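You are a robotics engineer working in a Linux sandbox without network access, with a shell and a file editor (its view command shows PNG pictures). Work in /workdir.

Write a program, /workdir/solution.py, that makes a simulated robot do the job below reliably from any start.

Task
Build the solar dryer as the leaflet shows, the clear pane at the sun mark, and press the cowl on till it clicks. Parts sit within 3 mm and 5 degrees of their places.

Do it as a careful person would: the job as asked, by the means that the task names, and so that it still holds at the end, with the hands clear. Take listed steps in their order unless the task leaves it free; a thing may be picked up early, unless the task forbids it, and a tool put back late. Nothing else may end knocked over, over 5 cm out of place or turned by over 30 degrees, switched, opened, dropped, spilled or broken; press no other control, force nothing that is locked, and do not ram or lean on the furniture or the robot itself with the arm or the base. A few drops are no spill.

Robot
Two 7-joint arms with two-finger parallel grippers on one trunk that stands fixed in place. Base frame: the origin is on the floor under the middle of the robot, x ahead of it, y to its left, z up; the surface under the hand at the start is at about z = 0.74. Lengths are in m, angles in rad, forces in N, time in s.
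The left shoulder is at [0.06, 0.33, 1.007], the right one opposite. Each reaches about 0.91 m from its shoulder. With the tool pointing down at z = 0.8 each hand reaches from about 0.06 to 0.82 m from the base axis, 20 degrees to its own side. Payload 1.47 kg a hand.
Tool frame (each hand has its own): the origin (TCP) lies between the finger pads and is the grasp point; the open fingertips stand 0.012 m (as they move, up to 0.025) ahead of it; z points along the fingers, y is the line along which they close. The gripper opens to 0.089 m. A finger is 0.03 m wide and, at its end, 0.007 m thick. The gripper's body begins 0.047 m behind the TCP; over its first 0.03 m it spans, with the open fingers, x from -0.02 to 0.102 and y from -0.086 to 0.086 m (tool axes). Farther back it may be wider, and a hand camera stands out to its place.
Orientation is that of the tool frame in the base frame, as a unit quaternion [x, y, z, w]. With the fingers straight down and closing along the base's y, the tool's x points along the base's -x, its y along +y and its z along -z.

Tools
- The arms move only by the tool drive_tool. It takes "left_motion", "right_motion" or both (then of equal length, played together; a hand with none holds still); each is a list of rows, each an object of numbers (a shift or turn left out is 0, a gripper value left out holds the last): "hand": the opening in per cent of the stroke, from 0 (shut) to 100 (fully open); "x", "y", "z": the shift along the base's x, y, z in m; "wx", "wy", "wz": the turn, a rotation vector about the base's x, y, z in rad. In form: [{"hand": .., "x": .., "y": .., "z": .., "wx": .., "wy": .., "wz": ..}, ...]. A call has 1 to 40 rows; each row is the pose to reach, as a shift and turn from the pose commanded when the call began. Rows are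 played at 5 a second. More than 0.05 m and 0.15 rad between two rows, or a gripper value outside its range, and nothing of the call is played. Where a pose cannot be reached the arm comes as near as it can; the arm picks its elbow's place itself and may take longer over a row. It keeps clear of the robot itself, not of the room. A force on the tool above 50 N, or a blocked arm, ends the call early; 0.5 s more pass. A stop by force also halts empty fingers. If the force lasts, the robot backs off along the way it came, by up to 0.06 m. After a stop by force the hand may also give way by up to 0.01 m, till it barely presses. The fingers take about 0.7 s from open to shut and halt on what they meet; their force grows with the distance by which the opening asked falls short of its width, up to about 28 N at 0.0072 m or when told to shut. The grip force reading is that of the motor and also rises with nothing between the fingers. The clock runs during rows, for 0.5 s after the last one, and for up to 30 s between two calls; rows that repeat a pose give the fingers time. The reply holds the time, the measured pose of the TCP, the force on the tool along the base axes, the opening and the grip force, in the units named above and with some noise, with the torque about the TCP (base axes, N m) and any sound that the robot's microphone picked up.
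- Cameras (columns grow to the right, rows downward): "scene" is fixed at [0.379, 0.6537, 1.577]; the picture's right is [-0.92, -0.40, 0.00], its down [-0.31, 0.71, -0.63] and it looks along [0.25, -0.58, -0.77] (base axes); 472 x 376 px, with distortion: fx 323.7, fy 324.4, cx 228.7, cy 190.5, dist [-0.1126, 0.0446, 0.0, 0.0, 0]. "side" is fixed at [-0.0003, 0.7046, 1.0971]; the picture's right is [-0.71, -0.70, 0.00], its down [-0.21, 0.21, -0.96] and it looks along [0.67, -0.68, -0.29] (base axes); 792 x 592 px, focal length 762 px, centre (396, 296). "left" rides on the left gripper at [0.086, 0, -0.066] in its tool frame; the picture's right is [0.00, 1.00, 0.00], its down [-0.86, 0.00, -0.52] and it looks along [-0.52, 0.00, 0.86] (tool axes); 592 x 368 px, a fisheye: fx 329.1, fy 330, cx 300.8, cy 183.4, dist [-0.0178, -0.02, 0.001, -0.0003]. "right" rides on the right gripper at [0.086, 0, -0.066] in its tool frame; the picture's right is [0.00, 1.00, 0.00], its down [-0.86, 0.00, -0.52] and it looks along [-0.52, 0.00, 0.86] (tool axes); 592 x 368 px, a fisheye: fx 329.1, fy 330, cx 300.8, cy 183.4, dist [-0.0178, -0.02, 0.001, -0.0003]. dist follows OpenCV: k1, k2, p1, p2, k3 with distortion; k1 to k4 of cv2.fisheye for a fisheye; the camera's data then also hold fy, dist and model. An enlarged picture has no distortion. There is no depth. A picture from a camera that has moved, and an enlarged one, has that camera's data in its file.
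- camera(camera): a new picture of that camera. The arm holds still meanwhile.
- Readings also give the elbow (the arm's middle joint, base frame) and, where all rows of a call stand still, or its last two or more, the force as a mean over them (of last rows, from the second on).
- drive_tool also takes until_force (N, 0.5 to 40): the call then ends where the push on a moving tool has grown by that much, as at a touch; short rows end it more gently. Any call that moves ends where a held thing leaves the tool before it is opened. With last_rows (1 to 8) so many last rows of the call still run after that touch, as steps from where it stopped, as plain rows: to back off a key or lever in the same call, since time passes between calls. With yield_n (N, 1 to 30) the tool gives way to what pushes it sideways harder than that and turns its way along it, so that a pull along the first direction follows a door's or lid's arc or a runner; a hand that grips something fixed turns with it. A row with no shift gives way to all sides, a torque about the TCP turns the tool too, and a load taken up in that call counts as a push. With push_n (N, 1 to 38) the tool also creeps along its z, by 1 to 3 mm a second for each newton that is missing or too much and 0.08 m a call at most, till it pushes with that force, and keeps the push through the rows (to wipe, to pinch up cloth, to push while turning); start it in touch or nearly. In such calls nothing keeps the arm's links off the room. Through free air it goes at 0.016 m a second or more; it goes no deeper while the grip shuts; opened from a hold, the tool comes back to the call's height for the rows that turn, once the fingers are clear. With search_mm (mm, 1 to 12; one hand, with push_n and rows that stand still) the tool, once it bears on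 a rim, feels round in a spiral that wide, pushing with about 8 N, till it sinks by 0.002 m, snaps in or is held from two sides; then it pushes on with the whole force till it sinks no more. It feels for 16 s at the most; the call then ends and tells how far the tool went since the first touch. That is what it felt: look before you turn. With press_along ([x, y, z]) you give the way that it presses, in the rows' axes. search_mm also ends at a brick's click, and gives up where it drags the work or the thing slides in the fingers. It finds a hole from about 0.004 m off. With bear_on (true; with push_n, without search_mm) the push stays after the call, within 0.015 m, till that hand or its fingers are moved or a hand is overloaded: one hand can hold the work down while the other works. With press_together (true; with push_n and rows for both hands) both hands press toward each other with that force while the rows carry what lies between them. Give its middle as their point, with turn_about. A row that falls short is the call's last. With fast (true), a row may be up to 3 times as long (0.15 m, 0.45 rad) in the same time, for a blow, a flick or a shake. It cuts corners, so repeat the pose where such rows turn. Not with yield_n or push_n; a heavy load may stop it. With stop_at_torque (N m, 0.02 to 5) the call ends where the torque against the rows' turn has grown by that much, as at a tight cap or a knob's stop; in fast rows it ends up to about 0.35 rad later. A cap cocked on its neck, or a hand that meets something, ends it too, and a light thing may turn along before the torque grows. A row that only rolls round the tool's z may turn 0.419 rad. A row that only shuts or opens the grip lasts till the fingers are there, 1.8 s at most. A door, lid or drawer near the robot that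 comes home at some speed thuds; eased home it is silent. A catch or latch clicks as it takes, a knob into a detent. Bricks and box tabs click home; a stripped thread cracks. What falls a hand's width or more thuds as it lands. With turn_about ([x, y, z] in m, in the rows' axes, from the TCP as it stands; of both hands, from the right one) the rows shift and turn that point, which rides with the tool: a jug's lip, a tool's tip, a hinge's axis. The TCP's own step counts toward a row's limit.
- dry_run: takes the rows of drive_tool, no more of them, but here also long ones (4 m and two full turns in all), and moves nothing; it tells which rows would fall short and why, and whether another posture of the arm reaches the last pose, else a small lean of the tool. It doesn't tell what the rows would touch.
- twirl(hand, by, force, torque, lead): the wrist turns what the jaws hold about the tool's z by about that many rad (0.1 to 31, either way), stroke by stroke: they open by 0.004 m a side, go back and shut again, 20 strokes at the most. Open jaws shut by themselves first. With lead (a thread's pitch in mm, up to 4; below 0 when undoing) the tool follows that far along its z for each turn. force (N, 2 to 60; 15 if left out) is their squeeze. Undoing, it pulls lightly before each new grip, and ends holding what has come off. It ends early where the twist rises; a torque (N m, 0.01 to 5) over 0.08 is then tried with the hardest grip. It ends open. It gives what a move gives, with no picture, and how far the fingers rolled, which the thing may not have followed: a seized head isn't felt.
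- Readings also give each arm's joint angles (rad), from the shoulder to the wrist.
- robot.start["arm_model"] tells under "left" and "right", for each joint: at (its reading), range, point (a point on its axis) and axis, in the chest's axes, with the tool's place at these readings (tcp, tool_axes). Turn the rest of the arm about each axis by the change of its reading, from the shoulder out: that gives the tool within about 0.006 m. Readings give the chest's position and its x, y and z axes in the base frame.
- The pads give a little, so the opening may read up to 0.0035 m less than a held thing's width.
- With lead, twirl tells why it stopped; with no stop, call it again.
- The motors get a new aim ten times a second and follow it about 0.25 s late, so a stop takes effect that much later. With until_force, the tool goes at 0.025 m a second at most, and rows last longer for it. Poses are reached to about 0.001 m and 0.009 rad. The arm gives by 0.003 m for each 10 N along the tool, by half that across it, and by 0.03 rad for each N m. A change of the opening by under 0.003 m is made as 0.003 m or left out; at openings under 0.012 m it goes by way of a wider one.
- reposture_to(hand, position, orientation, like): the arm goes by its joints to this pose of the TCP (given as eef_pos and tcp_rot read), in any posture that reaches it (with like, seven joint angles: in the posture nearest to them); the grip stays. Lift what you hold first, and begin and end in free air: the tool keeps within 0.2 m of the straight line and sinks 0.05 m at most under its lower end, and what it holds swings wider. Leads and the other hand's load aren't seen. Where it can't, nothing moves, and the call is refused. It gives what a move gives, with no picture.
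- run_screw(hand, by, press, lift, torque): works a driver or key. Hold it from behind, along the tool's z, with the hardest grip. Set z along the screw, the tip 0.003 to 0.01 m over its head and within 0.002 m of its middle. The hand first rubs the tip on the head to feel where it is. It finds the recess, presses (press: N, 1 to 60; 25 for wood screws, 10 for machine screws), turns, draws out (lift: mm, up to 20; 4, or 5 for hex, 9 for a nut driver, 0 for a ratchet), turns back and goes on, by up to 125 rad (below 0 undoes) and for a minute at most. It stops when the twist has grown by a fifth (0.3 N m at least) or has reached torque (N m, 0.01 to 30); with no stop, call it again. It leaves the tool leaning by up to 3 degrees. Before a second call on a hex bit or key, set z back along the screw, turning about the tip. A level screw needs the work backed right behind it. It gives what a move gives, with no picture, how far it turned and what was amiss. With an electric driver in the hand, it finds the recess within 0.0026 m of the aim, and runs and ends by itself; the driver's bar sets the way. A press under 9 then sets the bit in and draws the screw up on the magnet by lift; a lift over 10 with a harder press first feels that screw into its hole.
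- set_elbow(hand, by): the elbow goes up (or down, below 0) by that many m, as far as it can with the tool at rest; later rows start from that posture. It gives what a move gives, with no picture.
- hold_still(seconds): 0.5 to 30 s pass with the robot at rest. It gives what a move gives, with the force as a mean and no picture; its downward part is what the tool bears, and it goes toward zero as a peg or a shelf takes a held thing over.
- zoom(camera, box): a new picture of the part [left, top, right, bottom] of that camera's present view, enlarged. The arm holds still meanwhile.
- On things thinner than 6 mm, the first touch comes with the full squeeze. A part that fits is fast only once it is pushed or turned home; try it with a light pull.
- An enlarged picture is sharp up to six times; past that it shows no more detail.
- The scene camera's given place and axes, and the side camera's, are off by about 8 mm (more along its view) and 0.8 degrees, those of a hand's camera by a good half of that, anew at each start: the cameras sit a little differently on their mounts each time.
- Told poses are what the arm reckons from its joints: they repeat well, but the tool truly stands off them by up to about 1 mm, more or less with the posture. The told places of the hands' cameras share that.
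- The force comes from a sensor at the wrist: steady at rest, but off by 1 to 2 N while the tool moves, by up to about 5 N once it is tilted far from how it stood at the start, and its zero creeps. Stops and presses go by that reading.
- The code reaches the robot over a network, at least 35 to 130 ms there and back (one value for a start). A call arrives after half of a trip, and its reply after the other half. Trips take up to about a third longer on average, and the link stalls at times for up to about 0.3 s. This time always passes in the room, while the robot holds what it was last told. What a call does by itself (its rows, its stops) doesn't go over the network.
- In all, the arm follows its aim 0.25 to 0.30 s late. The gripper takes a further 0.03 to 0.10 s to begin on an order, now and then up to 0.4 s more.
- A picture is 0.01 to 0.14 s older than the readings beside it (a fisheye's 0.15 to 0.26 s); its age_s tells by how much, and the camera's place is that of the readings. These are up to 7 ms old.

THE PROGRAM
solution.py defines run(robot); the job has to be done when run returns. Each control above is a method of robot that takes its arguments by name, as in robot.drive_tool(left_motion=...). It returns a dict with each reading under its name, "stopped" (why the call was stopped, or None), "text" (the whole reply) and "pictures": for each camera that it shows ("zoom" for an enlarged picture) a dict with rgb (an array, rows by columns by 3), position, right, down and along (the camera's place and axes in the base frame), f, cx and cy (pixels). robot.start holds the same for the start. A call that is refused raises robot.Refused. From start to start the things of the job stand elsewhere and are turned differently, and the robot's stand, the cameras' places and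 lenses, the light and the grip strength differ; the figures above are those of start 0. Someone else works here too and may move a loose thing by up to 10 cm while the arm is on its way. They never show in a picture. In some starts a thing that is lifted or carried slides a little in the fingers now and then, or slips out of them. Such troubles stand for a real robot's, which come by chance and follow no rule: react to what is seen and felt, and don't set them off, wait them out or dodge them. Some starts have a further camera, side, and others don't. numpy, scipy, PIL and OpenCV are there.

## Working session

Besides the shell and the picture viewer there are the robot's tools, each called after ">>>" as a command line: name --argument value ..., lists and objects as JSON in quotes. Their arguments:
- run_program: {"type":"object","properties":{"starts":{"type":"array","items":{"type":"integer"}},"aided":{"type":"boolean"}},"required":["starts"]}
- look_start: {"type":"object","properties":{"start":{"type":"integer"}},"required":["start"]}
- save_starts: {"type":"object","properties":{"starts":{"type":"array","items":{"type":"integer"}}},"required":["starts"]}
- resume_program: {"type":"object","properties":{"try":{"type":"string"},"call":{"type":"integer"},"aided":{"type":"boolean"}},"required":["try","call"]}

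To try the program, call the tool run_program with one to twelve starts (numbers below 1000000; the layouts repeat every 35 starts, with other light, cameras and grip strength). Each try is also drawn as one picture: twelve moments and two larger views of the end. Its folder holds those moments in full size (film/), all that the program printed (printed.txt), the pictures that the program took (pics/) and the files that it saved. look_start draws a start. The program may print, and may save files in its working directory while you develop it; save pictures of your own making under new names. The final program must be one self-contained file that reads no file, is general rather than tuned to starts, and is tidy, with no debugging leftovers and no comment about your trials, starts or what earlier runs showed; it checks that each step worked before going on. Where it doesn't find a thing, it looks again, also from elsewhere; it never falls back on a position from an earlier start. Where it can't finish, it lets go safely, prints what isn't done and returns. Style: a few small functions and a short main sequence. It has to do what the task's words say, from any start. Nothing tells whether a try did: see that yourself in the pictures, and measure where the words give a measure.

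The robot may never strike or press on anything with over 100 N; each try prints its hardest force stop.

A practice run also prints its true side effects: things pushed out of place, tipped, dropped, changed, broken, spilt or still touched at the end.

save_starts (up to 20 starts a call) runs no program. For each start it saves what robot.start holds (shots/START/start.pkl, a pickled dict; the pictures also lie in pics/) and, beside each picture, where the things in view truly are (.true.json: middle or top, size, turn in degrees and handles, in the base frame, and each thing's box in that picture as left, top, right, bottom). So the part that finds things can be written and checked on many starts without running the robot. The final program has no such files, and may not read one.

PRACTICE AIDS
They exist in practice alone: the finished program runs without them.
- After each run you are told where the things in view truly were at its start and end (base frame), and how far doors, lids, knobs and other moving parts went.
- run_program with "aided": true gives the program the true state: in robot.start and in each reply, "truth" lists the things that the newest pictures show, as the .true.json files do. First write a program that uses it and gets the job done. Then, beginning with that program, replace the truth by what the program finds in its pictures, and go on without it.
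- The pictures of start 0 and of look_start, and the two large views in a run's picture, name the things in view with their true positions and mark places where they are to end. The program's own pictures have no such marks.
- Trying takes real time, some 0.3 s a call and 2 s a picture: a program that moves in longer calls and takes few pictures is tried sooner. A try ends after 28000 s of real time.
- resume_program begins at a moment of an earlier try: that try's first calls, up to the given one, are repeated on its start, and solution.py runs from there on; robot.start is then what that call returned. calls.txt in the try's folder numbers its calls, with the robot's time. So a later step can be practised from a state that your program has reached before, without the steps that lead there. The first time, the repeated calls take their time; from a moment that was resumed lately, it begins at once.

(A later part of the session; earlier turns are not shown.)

```bash
cd /workdir && cat dev/debug.py && cat dev/build.sh dev/l.sh dev/c.py dev/t5.py dev/off.py dev/ed.py && ls runs dev shots
```

```text
# ================================================================ development only
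import pickle as _pk, re as _re, traceback as _tb
np.set_printoptions(precision=2, suppress=True, linewidth=200)
_S = SimpleNamespace(n=0, t=0.0, truth=None, bench=None, hook=None, rec=None)
def show(T): return ' '.join(f'{v:.1f}' for v in np.r_[T[:3, 3] * 1000, np.degrees(Rotation.from_matrix(T[:3, :3]).as_euler('xyz'))])
_LOG = []
import builtins as _bi
def log(*a): _LOG.append(' '.join(str(x) for x in (f'[{_S.n} {_S.t:.0f}s]', *a)))
def print(*a): log('!!', *a); _bi.print(f'[{_S.n}]', *a, flush=True)
class Recorder:
    def __init__(s, robot):
        s.robot, s.start, s.Refused = robot, robot.start, robot.Refused
        s.items = []; s.dump(('start', {}, robot.start))
    def dump(s, item):
        name, kw, r = item
        if isinstance(r, dict) and name != 'start' and r.get('pictures'):
            r = dict(r, pictures={k: {a: b for a, b in p.items() if a != 'rgb'} for k, p in r['pictures'].items()})
        s.items.append((name, kw, r))
    def __getattr__(s, name):
        def call(**kw):
            _S.n += 1
            try: r = getattr(s.robot, name)(**kw)
            except s.Refused as e:
                s.dump((name, kw, str(e))); log('REFUSED', name, str(e)[:150]); raise
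            s.dump((name, kw, r)); _S.t = r.get('t', _S.t); _S.truth = r.get('truth')
            if r.get('stopped'): 'changed by as much' in r['stopped'] or log('  stopped:', str(r['stopped'])[:150])
            for l in r['text'].split('\n'):
                if not _re.match(r'(t|left_|right_|chest|left joints|right joints|stopped in row)', l) and name not in ('camera', 'zoom'): log('  TEXT', l[:170])
            for k in r:
                if 'sound' in k and r[k]: log('  SOUND', r[k])
            return r
        return call
def _wrap(name, before=None, after=None):
    f = globals()[name]
    def g(*a, **k):
        c = before(*a, **k) if before else None
        r = f(*a, **k)
        if after: after(r, c, *a, **k)
        return r
    globals()[name] = g
def _fit_after(r, c, views, thing, scene, spread, about=None, riders=False):
    A = c if about is None else about
    _S.fits[-1].update(score=r, result=thing.pose)
    if spread != ROUGHLY and _S.n > 42 and not _S.quiet: log(f'    fit#{len(_S.fits) - 1}', thing.shape.name, '+' * riders, ''.join(v.arm.side[0] for v in views), f'{r:.2f} d=', show(inv(A) @ thing.pose @ inv(c) @ A))
_S.fits = []; _S.quiet = False; _S.pics = 0
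_pic = Arm.picture
def _picture(self, *a, **k):
    v = _pic(self, *a, **k); _S.pics += 1; v.n = _S.pics; return v
Arm.picture = _picture
def _fit_before(views, thing, scene, spread, about=None, riders=False):
    ts = list(scene) + [thing] * (thing not in scene)
    _S.fits.append(dict(n=_S.n, views=[dict(n=v.n, side=v.arm.side, eye=v.eye, lens={k: x for k, x in v.lens.items() if k != 'rgb'}, hands=[(h.pose, h.shape.points[:, 1].max(), getattr(h, 'w', 0.089)) for h in v.hands]) for v in views],
        scene=[(t.shape.name, t.pose, ts.index(t.carrier) if t.carrier in ts else None) for t in ts], thing=ts.index(thing), spread=spread, about=about, riders=riders))
    return thing.pose.copy()
_hand = Arm.hand
def _hand2(self, T=None, width=None):
    h = _hand(self, T, width); h.w = round(float(np.clip(self.width if width is None else width, 0, STROKE)), 3); return h
Arm.hand = _hand2
_wrap('fit', _fit_before, _fit_after)
_wrap('spot', lambda b, at, t, *a, **k: t.pose.copy(), lambda r, c, b, at, t, *a, **k: log('  spot', t.shape.name, f'{r:.2f}', show(t.pose), f'moved {distance(c, t.pose) * 1000:.0f}'))
def _lk(r, c, thing, poses, score):
    _S.quiet = False
    if len(_S.fits) > c[0]: log(f'    fit#{c[0]}.. best', thing.shape.name, f'{r:.2f} d=', show(inv(c[1]) @ thing.pose))
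def _lk0(thing, poses, score): _S.quiet = True; return len(_S.fits), thing.pose.copy()
_wrap('likeliest', _lk0, _lk)
_wrap('calibrate', None, lambda r, c, b, arm: log('calibrate', arm.side, r, show(arm.eye_error), '| base', show(b.base.pose)))
def _plan(r, c, b, things, seat, *a):
    if not r: return log('  plan', seat.name, None)
    p, q = r.thing.pose @ r.grasp, seat.stations(r.turn)[-1] @ r.grasp
    log('  plan', seat.name, r.arm.side, f'cost {r.cost:.2f} pick', (p[:3, 3] * 1000).round(), f'hd {yaw_of(p):.0f} tilt {180 - lean_of(p):.0f} put', (q[:3, 3] * 1000).round(), f'hd {yaw_of(q):.0f}')
_wrap('choose', None, _plan)
_wrap('choose_site', None, lambda r, c, b: log('site', show(r[0].pose), [t.shape.name for t in r[2]]))
_wrap('mount', lambda b, seat, *a: log('MOUNT', seat.name))
_wrap('close_on', None, lambda r, c, b, p: log('  took, width', p.arm.width))
_wrap('draw_out', None, lambda r, c, arm, t, u: log(f'  drawn load {arm.load - u:.2f}'))
_wrap('lookouts', None, lambda r, c, *a: log('  lookout', len(r), r and show(r[0])))
def _in(r, c, p, goal, *a): log('  IN', p.seat.name, r, 'rel goal', show(inv(goal) @ p.thing.pose), 'F', p.arm.reading('contact_force'), 'calls', _S.n - c)
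_wrap('lower_in', lambda *a: _S.n, _in); _wrap('slide_in', lambda *a: _S.n, _in)
_wrap('is_seated', None, lambda r, c, b, p: log('  SEATED', p.seat.name, r, show(inv(p.seat.pose @ p.turn) @ p.thing.pose)))
_wrap('press_cowl', None, lambda r, c, b, p: log('  PRESS', r))
_wrap('carrying_way', None, lambda r, c, b, arm, t, goal: log(f'  way z {r[0][2, 3]:.3f} {r[-1][2, 3]:.3f} n {len(r)}'))
_S.ground = None
def _stock(r, c, b, v): _S.ground = (b.table, b.heights)
_wrap('take_stock', None, _stock)
_run = run
def run(robot):
    rec = Recorder(robot)
    try: _run(rec)
    except Exception: print('EXC', _tb.format_exc()[-400:])
    with open('rec.pkl', 'wb') as f: _pk.dump(dict(calls=rec.items, fits=_S.fits, ground=_S.ground), f)
    log('END')
    with open('log.txt', 'w') as f: f.write('\n'.join(_LOG) + '\n')
#!/bin/bash
cd /workdir; cat src/[1-9]_*.py > solution.py
if [ "$1" != final ]; then cat dev/debug.py >> solution.py; [ -n "$1" ] && cat "$1" >> solution.py; fi
python -c "import ast;ast.parse(open('/workdir/solution.py').read())" && python -m pyflakes solution.py 2>/dev/null; wc -l solution.py
#!/bin/bash
# usage: l.sh run [from-call] [to-call] : compact log
d=$(ls -d /workdir/runs/*$1 | tail -1)
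awk -v a=${2:-0} -v b=${3:-99999} '{n=substr($1,2)+0; if ($1 !~ /^\[/ || (n>=a && n<=b)) print}' $d/log.txt | cut -c1-150 | sed 's/  */ /g; s/-0\.0\b/0/g; s/ 0\.0\b/ 0/g'
# usage: c.py run from to : calls with readings
import pickle,glob,sys,numpy as np
np.set_printoptions(precision=1,suppress=True,linewidth=200)
d=pickle.load(open(sorted(glob.glob(f'/workdir/runs/*{sys.argv[1]}'))[-1]+'/rec.pkl','rb'))['calls']
for i in range(int(sys.argv[2]),min(len(d),int(sys.argv[3])+1)):
    n,k,r=d[i]
    if isinstance(r,str) or 't' not in r: print(i,n,k.get('camera',''),r if isinstance(r,str) else ''); continue
    s=k.get('hand') or ('left' if 'left_motion' in k else 'right'); rows=k.get(s+'_motion')
    c=''
    if rows: e=rows[-1]; c=f"{len(rows)}r d={np.array([e.get(a,0) for a in 'xyz'])*1000} w={np.degrees([e.get(a,0) for a in('wx','wy','wz')])} "+(f"h={e['hand']:.0f} " if 'hand' in e else '')+' '.join(f'{a}={b}' for a,b in k.items() if 'motion' not in a)
    print(i,f"{r['t']:.0f}s",n[:5],s[0],c,'->',np.array(r[s+'_eef_pos'])*1000,'F',np.array(r[s+'_contact_force']),'T',(np.array(r[s+'_torque'])*100).round(),f"w {r[s+'_width']*1000:.1f}",'STOP' if r['stopped'] else '', r['text'] if len(sys.argv)>4 else '')
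exec(open('/workdir/dev/off.py').read())
# offline planning on the truth of all saved starts
d0=loadrun(RUNS[1]); eyes=pickle.load(open('/workdir/dev/eyes.pkl','rb'))
for v in d0['S']: v.hands=[Thing(hand_shape(STROKE),vtcp(v))]
for h,a in d0['arms'].items(): a.eye_error=eyes[RUNS[1],h]
atlas=Atlas(d0['S']); table,_=atlas.ground(truth_scene(d0))
def mk(s):
    d=shot(s); b=Bench(FakeRobot(d['start'])); b.things=truth_scene(d); b.atlas,b.table,b.heights=atlas,table,np.zeros(table.shape,np.float32)
    for arm in b.arms:
        T=arm.home; arm.aim=T
        arm.reply=dict(arm.reply); arm.reply[arm.side+'_eef_pos']=T[:3,3]; arm.reply[arm.side+'_tcp_rot']=Rotation.from_matrix(T[:3,:3]).as_quat(); arm.reply[arm.side+'_joint angles']=arm.posture(T)
    return b
def draw(im,t,col,T=None):
    for so in t.shape.solids[:2]:
        P=apply(t.pose if T is None else T,so.points); uv=np.c_[(0.7-P[:,1])*330,(1.05-P[:,0])*330].astype(np.int32)
        cv2.polylines(im,[cv2.convexHull(uv)],True,col,1)
def planall(b,full=True):
    out=[]; im=np.full((290,480,3),255,np.uint8)
    for t in b.things: draw(im,t,(0,0,0))
    for _ in range(8):
        site,way,near=choose_site(b)
        if not near: break
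        t=near[0]; T=next(free_places(b,t,t.pose[:2,3],(0,45,-45,90),[site,way]))[0]; p=choose(b,[t],on_table(t.shape,T))
        out.append(f'shift {t.shape.name} {distance(T,t.pose)*100:.0f}cm {p and round(p.cost,2)}'); t.pose=T; draw(im,t,(0,160,0))
    draw(im,site,(255,0,0)); draw(im,way,(0,0,255))
    p=choose(b,[b.base],on_table(BASE,site.pose))
    out.append(f'base {show(b.base.pose)[[0,1,5]].round()} -> {show(site.pose)[[0,1,5]].round()} {p and (p.arm.side[0],round(p.cost,2))}'); b.base.pose=site.pose
    seats=leaflet(b)
    for s in seats if full else []:
        things=[t for t in b.all(s.shape) if t not in [e.part for e in seats]]
        p=choose(b,things,s); t=p.thing if p else things[0]
        if not p:
            def mv(b,t,T):
                q=choose(b,[t],on_table(t.shape,T))
                if q: out.append(f'[nearer {q.arm.side[0]}{q.cost:.1f} {show(T)[[0,1,5]].round()}]'); t.pose=T
                return q is not None
            globals()['move_to']=mv
            try: bring_nearer(b,t,s); p=choose(b,things,s)
            except Trouble: pass
        out.append(f'{s.name[:3]}:{p.arm.side[0]}{p.cost:.1f}' if p else f'{s.name}:NONE')
        t.carrier=s.carrier; t.local=s.local; s.part=t
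    return out,im
if __name__=='__main__':
    ims=[]
    for s in map(int,sys.argv[2:]):
        t0=time.time()
        try:
            out,im=planall(mk(s),sys.argv[1]=='1'); cv2.putText(im,str(s),(5,20),0,.7,(0,0,0)); ims.append(im)
        except Exception as e: out=[repr(e)]
        print(s,' '.join(out),f'({time.time()-t0:.0f}s)',flush=True)
    tile(ims,4)
import pickle,glob,sys,types
src=''.join(open(f).read()+'\n' for f in sorted(glob.glob('/workdir/src/[1-9]_*.py')))
exec(compile(src,'sol','exec'),globals())
np.set_printoptions(precision=2,suppress=True,linewidth=200)
class FakeRobot:
    def __init__(s,start): s.start=start
def loadrun(f):
    d=pickle.load(open(f,'rb')); r=FakeRobot(d['start'])
    d['arms']={h:Arm(r,h) for h in('left','right')}
    d['S']=[View(p,d['arms'][h]) for h,p in d['survey']]
    d['C']=[View(p,d['arms'][h]) for h,p in d['cal']]
    return d
RUNS=sorted(glob.glob('/workdir/runs/*/data.pkl'))
def tile(ims,cols,out='/workdir/dev/m.png'):
    ims=[np.clip(i,0,255).astype(np.uint8) for i in ims]; ims=[np.dstack([i]*3) if i.ndim==2 else i[...,::-1] for i in ims]
    H=max(i.shape[0] for i in ims);W=max(i.shape[1] for i in ims)
    ims=[np.pad(i,((0,H-i.shape[0]),(0,W-i.shape[1]),(0,0))) for i in ims]
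    while len(ims)%cols: ims.append(ims[0]*0)
    cv2.imwrite(out,np.vstack([np.hstack(ims[i:i+cols]) for i in range(0,len(ims),cols)]))
def overlay(view, things, scene=(), scale=1):
    im=np.clip(view.image*(110/view.image.mean())**.7,0,255).astype(np.uint8)
    if scale!=1: im=cv2.resize(im,None,fx=scale,fy=scale,interpolation=cv2.INTER_CUBIC)
    eye=view.eye[:3,3]
    for t in things:
        P=apply(t.pose,t.shape.edges_from(apply(inv(t.pose),eye))[:,:3]); seen=np.ones(len(P),bool)
        for o in {*scene,t,*view.hands}: seen&=~o.hides(P,eye,-0.0003 if o is t else 0.001)
        for u in (view.project(P[seen])+.5)*scale-.5:
            if abs(u).max()<5000: cv2.circle(im,tuple(int(x) for x in np.round(u*16)),12,(0,255,255),-1,cv2.LINE_AA,4)
    return im
def truths(d,name): return [t for t in d['truth'] if name in t['name']]
def tpose(t): return flat(*t['centre'][:2],t['foot_top_z'][0],t['yaw'])
def calib(arm, views, base):
    marks, start = BASE.corners, base.pose
    seen=[]
    for v in views:
        base.pose=start
        s1=fit([v],base,[base],(20,20,12,.5,.5,4))
        s2=fit([v],base,[base],(3,3,3,2,2,1))
        seen.append((v,v.project(base.corners),s2))
    def res(x):
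        T=start@flat(x[6],x[7],0,x[8])
        return np.concatenate([(v.project(apply(T,marks),v.told@pose(x[:3],x[3:6]))-uv).ravel() for v,uv,s in seen]+[x[:6]/0.01])
    r=least_squares(res,np.zeros(9),loss='soft_l1',x_scale='jac'); x=r.x
    arm.eye_error=pose(x[:3],x[3:6]); base.pose=start@flat(x[6],x[7],0,x[8])
def show(T): return np.r_[T[:3,3]*1000,np.degrees(Rotation.from_matrix(T[:3,:3]).as_euler('xyz'))].round(2)
def parfit(views, make, params, T0, others=(), reaches=(14,10,6,4,3,3), free=(3,3,3,1,1,1)):
    """make(**params)->Shape ; per-view pose + shared params"""
    names=list(params); x=np.r_[[params[k] for k in names],np.zeros(6*len(views))].astype(float); K=len(names)
    x0=x[:K].copy(); sig=np.tile(np.r_[np.array(free[:3])*MM,np.radians(free[3:])],len(views))
    T0=T0 if isinstance(T0,list) else [T0]*len(views)
    def Tv(x,i): y=x[K+6*i:K+6*i+6]; return T0[i]@pose(y[:3],y[3:])
    cache={}
    def sh(x):
        k=tuple(x[:K])
        if k not in cache: cache[k]=make(**dict(zip(names,x[:K])))
        return cache[k]
    def pts(x,i):
        T=Tv(x,i); e=sh(x).edges_from(apply(inv(T0[i]),views[i].eye[:3,3])); return apply(T,e[:,:3]),e[:,3:]@T[:3,:3].T
    for reach in reaches:
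        M=[]
        for i,v in enumerate(views):
            P,D=pts(x,i); t=Thing(sh(x),Tv(x,i)); eye=v.eye[:3,3]; uv=v.project(P)
            seen=v.inside(uv)&~t.hides(P,eye,-.0003)
            for o in [*others,*v.hands]: seen&=~o.hides(P,eye,.001)
            al=v.project(P+1e-5*D)-uv; al/=np.linalg.norm(al,axis=1,keepdims=True); ac=al[:,::-1]*[-1,1]
            steps=np.arange(-2*reach-2,2*reach+3)[None,:,None]/2
            strip=np.mean([v.sample((uv+k*al)[:,None]+steps*ac[:,None]) for k in range(-3,4)],0)
            c=np.linalg.norm(strip[:,4:]-strip[:,:-4],axis=2); off=(np.arange(1,c.shape[1]-1)-c.shape[1]//2)/2
            pk=np.where((c[:,1:-1]>=c[:,:-2])&(c[:,1:-1]>c[:,2:]),np.minimum(c[:,1:-1],40),0)
            b=np.argmax(pk/(1+(off/(reach/2))**2),1); r=np.arange(len(b))
            a_,b_,c_=c[r,b],c[r,b+1],c[r,b+2]; o=off[b]+np.clip((a_-c_)/(a_-2*b_+c_-1e-9),-1,1)/4
            M.append((uv+ac*o[:,None],ac,seen&(pk[r,b]>7)))
        def f(x): return np.concatenate([((v.project(pts(x,i)[0])-q)*n).sum(1)[ok] for i,(v,(q,n,ok)) in enumerate(zip(views,M))]+[x[K:]/sig,(x[:K]-x0)/8])
        r=least_squares(f,x,loss='cauchy',f_scale=max(.4,reach/6),x_scale='jac',max_nfev=15,diff_step=None); x=r.x
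    print({k:round(float(v),2) for k,v in zip(names,x)},'med',np.median(abs(r.fun)).round(2),'inl',(abs(r.fun)<1).mean().round(2))
    for i in range(len(views)): print('   ',show(inv(T0[i])@Tv(x,i)))
    return [overlay(v,[Thing(sh(x),Tv(x,i))],others) for i,v in enumerate(views)]
def fixed_line(a,b,pitch=5):
    a,b=np.array(a,float),np.array(b,float); L=np.linalg.norm(b-a); n=10
    return np.hstack([a+(b-a)*((np.arange(n)[:,None]+.75)/(n+.5)),np.tile((b-a)/L,(n,1))])
import json
def loadpic(png,arm):
    j=json.load(open(png[:-4]+'.json')); j['rgb']=cv2.imread(png)[...,::-1].copy(); return View(j,arm)
def shot(s):
    st=pickle.load(open(f'/workdir/shots/{s}/start.pkl','rb')); r=FakeRobot(st); TT={}
    for c in ['scene','side','left','right']:
        try:
            for x in json.load(open(f'/workdir/shots/{s}/pics/000_{c}.true.json'))['things']: TT[x['name'],tuple(x['centre'])]=x
        except FileNotFoundError: pass
    return {'truth':list(TT.values()),'arms':{h:Arm(r,h) for h in('left','right')},'start':st}
import os
if os.path.exists('/workdir/dev/m.png'): os.remove('/workdir/dev/m.png')
def truth_scene(d):
    S=[]
    for shape,n in((BASE,'dryer base'),(STONE,'heat stone'),(SIEVE,'drying sieve'),(ROOF,'dryer roof'),(PIPE,'chimney pipe'),(COWL,'chimney cowl'),(THERMOMETER,'stem thermo')):
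        S+=[Thing(shape,tpose(t)) for t in truths(d,n)]
    P=sorted(truths(d,'post'),key=lambda t:t['centre'][0]); c=np.mean([t['centre'] for t in P],0)
    st=Thing(STAND,flat(c[0],c[1],TABLE,P[2]['yaw'])); S+=[st]+[Thing(s,l,st) for s,l in STAND_SLOTS]
    pn=truths(d,'clear')[0]; rk=Thing(RACK,flat(*pn['centre'][:2],TABLE,pn['yaw'])@flat(0,.026)); S+=[rk]+[Thing(s,l,rk) for s,l in RACK_SLOTS]
    return S
def vtcp(v): return v.told@inv(v.arm.mount)
SH={v.name:v for v in list(globals().values()) if isinstance(v,Shape)}
def rundir(r):
    return r if '/' in str(r) else sorted(glob.glob(f'/workdir/runs/*{r}'))[-1]
import functools as _ft
@_ft.cache
def rec(r): return pickle.load(open(rundir(r)+'/rec.pkl','rb'))
def picfiles(r): return sorted([f for f in glob.glob(rundir(r)+'/pics/*.png') if '/000_' not in f],key=lambda f:int(f.split('/')[-1].split('_')[0]))
def getfit(r,k,after=False):
    f=rec(r)['fits'][k]; views=[]
    for v in f['views']:
        rgb=cv2.imread(picfiles(r)[v['n']-1])[...,::-1]
        V=View(dict(v['lens'],rgb=rgb),SimpleNamespace(eye_error=np.eye(4),side=v['side'])); V.told=v['eye']; V.n=v['n']
        V.hands=[Thing(hand_shape(w),T) for T,_,w in v['hands']]; views.append(V)
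    ts=[Thing(SH[n],T.copy()) for n,T,c in f['scene']]
    for t,(n,T,c) in zip(ts,f['scene']):
        if c is not None: t.attach(ts[c])
    th=ts[f['thing']]
    if after: th.pose=f['result']
    return SimpleNamespace(views=views,thing=th,scene=ts,spread=f['spread'],about=f['about'],riders=f['riders'],score=f['score'],result=f['result'],n=f['n'])
def fitpics(r,k,scale=1,after=True,all=False):
    f=getfit(r,k,after); T=f.scene if all else [t for t in f.scene if t is f.thing or f.riders and t.rides_on(f.thing)]
    return [overlay(v,T,f.scene,scale) for v in f.views]
def edit(f,*pairs):
    f='/workdir/src/'+f if '/' not in f else f
    s=open(f).read()
    for a,b in zip(pairs[::2],pairs[1::2]):
        assert s.count(a)==1,(f,s.count(a),a)
        s=s.replace(a,b)
    open(f,'w').write(s)
def between(f,a,b,new):
    f='/workdir/src/'+f if '/' not in f else f
    s=open(f).read(); assert s.count(a)==1,(a,s.count(a)); i=s.index(a); j=s.index(b,i+1) if b else len(s)
    open(f,'w').write(s[:i]+new+s[j:])
dev:
all.txt
build.sh
c.py
cal0.py
cal1.py
debug.py
ed.py
exp_collect.py
eyes.pkl
fix_base.npy
fix_rbase.npy
kin.py
l.sh
l0.png
l1.png
l2.png
leaf.py
lib0.py
m.png
m.py
m2.png
meas1.py
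meas2.py
mont.py
o1.txt
o2.txt
off.py
p.py
r5.py
scenes0.png
scenes1.png
src_ctx3
t1.py
t2.py
t3.py
t4.py
t5.py
t6.py
t7.py
t8.py
tab.py
v.py
v0.png
v1.png
vis0.py

runs:
002_start0
003_start0
004_start0
005_start4
006_start17
007_start4
008_start5
009_start0
009_start1
009_start10
009_start11
009_start14
009_start8
010_start1
010_start4
010_start8
011_start1
011_start4
012_start1
012_start4
013_start1
013_start4
014_start0
014_start1
014_start4
014_start8
015_start0
015_start1
016_start0
016_start10
016_start4
016_start5
017_start10
018_start12
018_start2
018_start3
018_start5
018_start6
018_start7
018_start8
018_start9

shots:
0
1
10
11
12
13
14
15
16
17
18
19
2
3
4
5
6
7
8
9
```

```bash
cd /workdir && for d in runs/01[3-8]*; do f=$d/log.txt; [ -f $f ] || f=$d/printed.txt; echo "== $d took=$(grep -c 'took' $f)"; grep -E "left the tool|slipped|thud" $f | cut -c1-110 | head -8; done; ls runs/018_start8; tail -5 runs/018_start8/calls.txt
```

```text
== runs/013_start1 took=5
== runs/013_start4 took=9
== runs/014_start0 took=2
== runs/014_start1 took=13
== runs/014_start4 took=11
== runs/014_start8 took=3
[97 170s]   stopped: stopped in row 5 (right hand): the held thing left the tool; the commanded pose is now th
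== runs/015_start0 took=5
[72 141s]   stopped: stopped in row 5 (left hand): the held thing left the tool; the commanded pose is now the
[72 141s] !! Trying again: the sieve slipped out.
[135 257s]   stopped: stopped in row 4 (left hand): the held thing left the tool; the commanded pose is now th
[135 257s]   TEXT heard: thud
[135 257s] !! Trying again: the stone slipped out.
== runs/015_start1 took=1
== runs/016_start0 took=7
[162 303s]   stopped: stopped in row 6 (left hand): the held thing left the tool; the commanded pose is now th
[162 303s]   TEXT heard: thud
[162 303s] !! Trying again: the post slipped out.
== runs/016_start10 took=16
== runs/016_start4 took=11
== runs/016_start5 took=4
== runs/017_start10 took=0
0.05 {} 946.4 [ 429.5  -47.1 1056.3] [-1.0, 0.5, 0.2] 0.0177 stopped in row 5 (right hand): the held thing lef
== runs/018_start12 took=16
== runs/018_start2 took=16
== runs/018_start3 took=15
== runs/018_start5 took=4
== runs/018_start6 took=17
== runs/018_start7 took=13
[449 836s]   stopped: stopped in row 7 (left hand): the held thing left the tool; the commanded pose is now th
[449 836s]   TEXT heard: thud
[449 836s] !! Trying again: the pipe slipped out.
== runs/018_start8 took=7
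[213 376s]   stopped: stopped in row 5 (left hand): the held thing left the tool; the commanded pose is now th
[213 376s]   TEXT heard: thud, thud
[216 384s] !! Trying again: the post slipped out.
== runs/018_start9 took=18
calls.txt
film
film.png
log.txt
pics
printed.txt
rec.pkl
solution.py
281 479.6 s drive_tool
282 481.1 s drive_tool
283 482.1 s drive_tool
284 483.8 s drive_tool
285 486.2 s reposture_to
```

```bash
cd /workdir && dev/l.sh 018_start8 43 400 | grep -v "fit#" | head -90
```

```text
[43 86s] spot stone 0.62 485.9 -63.1 740.0 0 0 129.2 moved 1
[44 86s] plan table right cost 0.10 pick [483. -59. 774.] hd -51 tilt 18 put [470. 265. 774.] hd -6
[49 96s] took, width 0.048
[50 97s] way z 0.824 0.824 n 14
[58 111s] site 520.0 -60.0 740.0 0 0 -90.0 ['thermometer']
[58 111s] plan table right cost 0.25 pick [ 520. -220. 795.] hd 29 tilt 0 put [ 475. -485. 795.] hd 29
[62 122s] spot thermometer 0.39 520.4 -219.7 740.0 0 0 0 moved 1
[63 122s] plan table right cost 0.10 pick [ 520. -220. 795.] hd 28 tilt 0 put [ 475. -485. 795.] hd 29
[68 132s] took, width 0.0368
[69 134s] way z 0.895 0.895 n 12
[77 149s] site 520.0 -60.0 740.0 0 0 -90.0 []
[77 149s] plan table right cost 0.15 pick [ 648. -100. 785.] hd 90 tilt 0 put [520. -60. 785.] hd 90
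[81 155s] spot base 0.78 647.6 -99.5 740.0 0 0 90.1 moved 1
[82 155s] plan table right cost 0.00 pick [ 648. -100. 785.] hd 90 tilt 0 put [520. -60. 785.] hd 90
[89 169s] took, width 0.0602
[97 182s] spot base 0.71 519.9 -60.2 740.0 0 0 90.1 moved 1
[98 182s] site 520.3 -59.8 740.0 0 0 -89.9 []
[98 182s] MOUNT stone
[98 182s] plan stone right cost 0.31 pick [470. 265. 774.] hd -6 tilt 18 put [520. -65. 796.] hd 90
[103 191s] spot stone 0.55 477.1 264.7 740.0 0 0 173.5 moved 2
[104 191s] plan stone right cost 0.17 pick [472. 265. 774.] hd -6 tilt 18 put [520. -65. 796.] hd 90
[109 200s] took, width 0.048
[110 202s] way z 0.824 0.824 n 15
[114 209s] lookout 13 363.0 -2.0 980.6 -180.0 29.0 160.0
[124 223s] IN stone True rel goal 0.7 0 -0.3 0.1 0 -0.1 F [-0.5 -1.5 -1.9] calls 6
[129 228s] SEATED stone True 0.5 0.1 -0.2 0 -0.1 -0.2
[130 232s] MOUNT post
[130 232s] plan post left cost 1.16 pick [662. 357. 892.] hd -107 tilt 18 put [ 580. -145. 894.] hd 0
[135 240s] spot stand 0.51 739.0 327.6 740.0 0 0 163.2 moved 0
[136 240s] plan post left cost 0.97 pick [658. 344. 892.] hd 73 tilt 26 put [ 586. -137. 894.] hd -90
[138 248s] spot stand 0.52 738.9 327.8 740.0 0 0 163.3 moved 0
[139 248s] plan post left cost 0.81 pick [657. 344. 892.] hd 74 tilt 26 put [ 586. -137. 894.] hd -90
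[144 258s] took, width 0.024
[146 261s] drawn load 0.60
[146 261s] way z 1.068 1.068 n 25
[151 274s] lookout 13 385.7 -102.4 1014.4 180.0 29.0 180.0
[159 287s] IN post True rel goal -0.2 0.1 0.3 0.1 -0.1 -0.2 F [-0.5 1.5 5.1] calls 4
[164 291s] SEATED post True -0.5 0.1 0.1 0.1 0 0
[165 295s] MOUNT post
[165 295s] plan post left cost 0.72 pick [709. 336. 890.] hd -16 tilt 10 put [587. 26. 892.] hd -180
[168 299s] spot stand 0.66 738.6 327.7 740.0 0 0 -16.7 moved 0
[169 299s] plan post left cost 0.22 pick [709. 336. 890.] hd -17 tilt 10 put [584. 23. 892.] hd 90
[174 310s] took, width 0.024
[176 313s] drawn load 0.50
[176 313s] way z 1.066 1.066 n 17
[181 324s] lookout 18 635.6 -161.9 1013.9 180.0 29.0 -60.0
[192 340s] IN post True rel goal -0.1 -0.4 0.3 -0.1 0.1 -0.1 F [-0.1 0.3 0. ] calls 7
[197 344s] SEATED post True -0.1 0.2 0.3 0.1 0.1 0.1
[198 349s] MOUNT post
[198 349s] plan post left cost 0.69 pick [810. 307. 892.] hd -17 tilt 26 put [455. 32. 894.] hd -90
[198 349s] plan post left cost 0.25 pick [759. 322. 892.] hd -17 tilt 18 put [455. 30. 893.] hd -90
[198 349s] plan post left cost 0.19 pick [759. 322. 892.] hd -17 tilt 18 put [ 451. -146. 893.] hd 0
[201 354s] spot stand 0.72 738.5 327.5 740.0 0 0 -16.8 moved 1
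[202 354s] plan post left cost 0.04 pick [759. 321. 892.] hd -17 tilt 18 put [ 451. -146. 893.] hd 0
[207 364s] took, width 0.024
[209 367s] drawn load 0.40
[209 367s] way z 1.093 1.093 n 24
[213 376s] stopped: stopped in row 5 (left hand): the held thing left the tool; the commanded pose is now the measured one
[213 376s] TEXT heard: thud, thud
[214 380s] lookout 8 572.1 -247.8 1013.9 180.0 29.0 -60.0
[216 384s] !! Trying again: the post slipped out.
[226 400s] MOUNT post
[226 400s] plan post left cost 0.41 pick [809. 306. 892.] hd -17 tilt 26 put [456. 32. 894.] hd -90
[226 400s] plan post left cost 0.25 pick [ 451. -146. 886.] hd 0 tilt 18 put [456. 30. 893.] hd -90
[226 400s] plan post left cost 0.15 pick [ 457. -140. 886.] hd -90 tilt 18 put [ 456. -140. 893.] hd -90
[229 406s] spot post 0.16 329.6 -212.5 740.0 0 0 19.8 moved 144
[244 425s] spot post 0.19 647.5 590.2 740.0 0 0 -0.8 moved 857
[244 425s] plan post left cost 0.15 pick [642. 590. 886.] hd -1 tilt 18 put [ 451. -146. 893.] hd -0
[246 428s] spot post 0.25 661.1 597.4 740.0 0 0 -0.6 moved 15
[247 428s] plan post left cost 0.00 pick [658. 596. 886.] hd 0 tilt 18 put [ 451. -146. 893.] hd -0
[255 442s] !! Trying again: the post was not gripped.
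[259 449s] MOUNT post
[259 449s] plan post left cost 0.41 pick [809. 306. 892.] hd -17 tilt 26 put [456. 32. 894.] hd -90
[259 449s] plan post left cost 0.25 pick [657. 600. 886.] hd 0 tilt 18 put [456. 30. 893.] hd -90
[259 449s] plan post left cost 0.15 pick [657. 600. 886.] hd 0 tilt 18 put [ 450. -146. 893.] hd -0
[262 455s] spot post 0.56 625.0 711.8 740.0 0 0 37.5 moved 118
[263 455s] plan post left cost 0.67 pick [624. 708. 884.] hd 37 tilt 10 put [ 459. -146. 892.] hd -180
[265 458s] spot post 0.28 590.8 652.1 740.0 0 0 2.1 moved 68
[266 458s] plan post left cost 0.35 pick [593. 650. 886.] hd 90 tilt 18 put [ 456. -140. 893.] hd -90
[268 462s] spot post 0.53 547.7 649.5 740.0 0 0 47.1 moved 46
[269 462s] plan post left cost 0.43 pick [551. 649. 884.] hd 138 tilt 10 put [ 456. -143. 892.] hd -90
[271 465s] spot post 0.54 482.2 626.6 740.0 0 0 162.4 moved 71
[272 465s] plan post left cost 0.34 pick [482. 624. 884.] hd 74 tilt 10 put [ 456. -143. 892.] hd -90
[274 468s] spot post 0.54 488.1 626.0 740.0 0 0 158.8 moved 5
[275 468s] plan post left cost 0.19 pick [488. 624. 884.] hd 70 tilt 10 put [ 456. -143. 892.] hd -90
[283 482s] !! Stopped: the post was not gripped. Not done: post, post, right runner wall, left runner wall, black panel, lower sieve, upper sieve, cle
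[285 486s] END
```

```bash
cd /workdir && python dev/c.py 018_start8 208 216; echo; python dev/c.py 018_start7 446 451; echo; python dev/c.py 016_start0 158 164; echo;  python dev/c.py 015_start0 132 137; echo; python dev/c.py 015_start0 69 74; echo; python dev/c.py 014_start8 93 99
```

```text
208 364s drive l 1r d=[-0.1  0.5  0.5] w=[ 0.1 -0.1  0. ]  -> [759.1 321.9 892.2] F [ 0.1 -0.1 -0.5] T [2. 0. 2.] w 24.0  
209 367s drive l 11r d=[ 0.  0. 21.] w=[0. 0. 0.]  -> [759.  322.  913.3] F [ 0.1 -0.1 -1.1] T [ 2. -1. -1.] w 24.0  
210 370s drive l 6r d=[  0.   0. 180.] w=[0. 0. 0.]  -> [ 758.7  322.1 1093.2] F [ 0.2 -0.7 -1.1] T [10. -1.  4.] w 24.0  
211 372s drive l 10r d=[-160.8 -244.     0. ] w=[0.  0.  8.9]  -> [ 598.1   79.3 1092.9] F [ 0.2  0.  -1.1] T [ 3. -1.  1.] w 24.0  
212 375s drive l 9r d=[-147.4 -223.7    0. ] w=[0.  0.  8.2]  -> [ 451.1 -145.6 1093.4] F [ 0.1  0.1 -0.6] T [ 0.  0. -1.] w 24.0  
213 376s drive l 5r d=[   0.     0.  -121.3] w=[0. 0. 0.]  -> [ 450.5 -145.2  983.9] F [-0.2  0.  -0.4] T [ 1. -7.  1.] w 0.0 STOP 
214 380s drive l 13r d=[  0.   0. -62.] w=[0. 0. 0.] until_force=6 -> [ 450.6 -145.2  922.1] F [ 0.1  0.  -0.4] T [ 1. -2.  1.] w 0.0  
215 383s repos r  -> [ 572.4 -247.3 1013.9] F [-0.4 -1.4  0.8] T [13. -7. -6.] w 88.3  
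216 384s hold_ r  -> [ 572.2 -247.8 1014.1] F [-0.4 -1.4  0.7] T [14. -7. -6.] w 88.3  

446 829s drive l 13r d=[ -0.2   0.1 -60. ] w=[-0.  0. -0.] until_force=7 -> [ 348.6 -358.4  802.1] F [0.1 0.  1. ] T [7. 2. 0.] w 54.1  
447 831s drive l 5r d=[0. 0. 0.] w=[0. 0. 0.] h=0  -> [ 348.5 -358.3  802.1] F [ 0.  -0.1  1.1] T [ 9.  2. -1.] w 33.7  
448 833s drive l 5r d=[ 0.  0. 20.] w=[0. 0. 0.]  -> [ 348.8 -358.6  822.1] F [ 0.3 -0.3  0.6] T [11.  3. -3.] w 33.7  
449 836s drive l 7r d=[  0.   0. 205.] w=[0. 0. 0.]  -> [ 348.9 -358.4 1027.3] F [ 0.  -0.1  0.9] T [ 7.  1. -1.] w 0.0 STOP 
450 837s hold_ r  -> [ 349.9 -520.  1150.1] F [-0.1  0.3 -0.1] T [-3. -2. -1.] w 88.4  
451 838s drive l 1r d=[0. 0. 0.] w=[0. 0. 0.] until_force=5 -> [ 348.9 -358.3 1027. ] F [0.2 0.1 0.8] T [ 4.  2. -1.] w 0.0  

158 295s drive l 5r d=[0. 0. 0.] w=[0. 0. 0.] h=0  -> [595.1 396.6 890.4] F [0.1 0.2 0.5] T [-2.  1.  0.] w 24.0  
159 296s drive l 1r d=[-0.2  0.8 -0. ] w=[ 0.  -0.1 -0.1]  -> [595.1 396.6 890.4] F [0.  0.3 0.5] T [-4.  0.  0.] w 24.0  
160 299s drive l 11r d=[ 0.  0. 21.] w=[0. 0. 0.]  -> [595.1 396.2 912. ] F [ 0.3  0.3 -0.6] T [-5.  5. -1.] w 24.0  
161 301s drive l 6r d=[  0.   0. 155.] w=[0. 0. 0.]  -> [ 594.3  396.5 1066.1] F [ 0.8  0.2 -0.4] T [-4. 13. -1.] w 24.0  
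162 303s drive l 10r d=[ -43.2 -287.4    0. ] w=[-0.1 -0.1 70.7]  -> [ 569.7  230.3 1066.4] F [0.9 0.5 0.1] T [-8. 12.  0.] w 0.0 STOP 
163 304s hold_ r  -> [ 350.3 -520.2 1149.7] F [0.4 0.3 0.3] T [-4.  8. -2.] w 88.8  
164 305s drive l 1r d=[0. 0. 0.] w=[0. 0. 0.] until_force=5 -> [ 569.8  230.2 1066.4] F [0.7 0.4 0.1] T [-7. 11.  0.] w 0.0  

132 251s drive l 13r d=[ -0.9  -1.5 -60. ] w=[-0.   0.  -0.3] until_force=7 -> [452.4 391.3 772.9] F [ 0.5  0.3 -0.2] T [-3.  7.  1.] w 67.6  
133 253s drive l 5r d=[0. 0. 0.] w=[0. 0. 0.] h=0  -> [452.5 391.7 773.9] F [-0.6 -0.3 -0.1] T [2. 0. 3.] w 48.0  
134 255s drive l 5r d=[ 0.  0. 20.] w=[0. 0. 0.]  -> [452.5 391.2 794. ] F [ 0.7  0.  -2.7] T [-3.  9.  1.] w 48.0  
135 257s drive l 4r d=[  0.   0. 105.] w=[0. 0. 0.]  -> [451.9 391.9 898.8] F [0.1 0.3 0. ] T [-5.  2. -1.] w 0.0 STOP 
136 258s hold_ r  -> [ 350.9 -519.5 1150. ] F [0.3 0.3 0. ] T [-4.  5. -2.] w 88.8  
137 259s drive l 1r d=[0. 0. 0.] w=[0. 0. 0.] until_force=5 -> [452.4 391.8 898.7] F [0.4 0.3 0. ] T [-6.  5. -1.] w 0.0  

69 zoom left 
70 137s drive l 13r d=[ -0.6   0.3 -60. ] w=[-0.  0.  0.] until_force=7 -> [ 457.4 -215.8  775.1] F [0.4 0.  0.2] T [-2.  7.  0.] w 27.6  
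71 139s drive l 5r d=[0. 0. 0.] w=[0. 0. 0.] h=0  -> [ 457.4 -215.6  775. ] F [0.3 0.3 0. ] T [-4.  3.  0.] w 10.0  
72 141s drive l 5r d=[ 0.  0. 20.] w=[0. 0. 0.]  -> [ 457.3 -216.   795. ] F [0.5 0.4 0.3] T [-8. 10. -2.] w 0.0 STOP 
73 142s hold_ r  -> [ 350.3 -520.2 1150.2] F [0.5 0.3 0.1] T [-4.  8. -2.] w 88.8  
74 143s drive l 1r d=[0. 0. 0.] w=[0. 0. 0.] until_force=5 -> [ 457.1 -216.1  794.9] F [0.6 0.6 0. ] T [-9.  9. -3.] w 0.0  

93 162s drive r 9r d=[  0.2  -0.  -44.8] w=[0. 0. 0.] until_force=7 -> [ 648.3 -102.   788. ] F [-0.3 -0.7  0. ] T [11. -5. -1.] w 79.7  
94 164s drive r 5r d=[0. 0. 0.] w=[0. 0. 0.] h=0  -> [ 648.1 -101.9  787.5] F [-3.4 -2.7  5.2] T [-1. 17.  7.] w 60.2  
95 166s drive r 5r d=[ 0.  0. 20.] w=[0. 0. 0.]  -> [ 648.5 -102.1  807.7] F [-0.2 -0.7 -4.5] T [18. -2. -3.] w 60.2  
96 168s drive r 6r d=[  0.   0. 155.] w=[0. 0. 0.]  -> [ 647.5 -102.   961.9] F [ 0.  -0.9 -4.8] T [16. -1.  1.] w 59.5  
97 170s drive r 5r d=[-128.3   69.7    0. ] w=[ 0.   0.  -0.1]  -> [521.2 -33.3 962.1] F [-0.1 -1.2 -0.1] T [16. -3. -1.] w 0.0 STOP 
98 171s drive r 2r d=[ 0.   0.  57.3] w=[0. 0. 0.]  -> [ 520.6  -33.2 1019.4] F [ 0.1 -1.1 -0.3] T [16.  0.  0.] w 0.0  
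99 173s drive r 3r d=[0. 0. 0.] w=[0. 0. 0.] h=100  -> [ 520.6  -33.1 1019.6] F [-0.2 -1.1 -0.3] T [16. -3. -1.] w 89.0  
```

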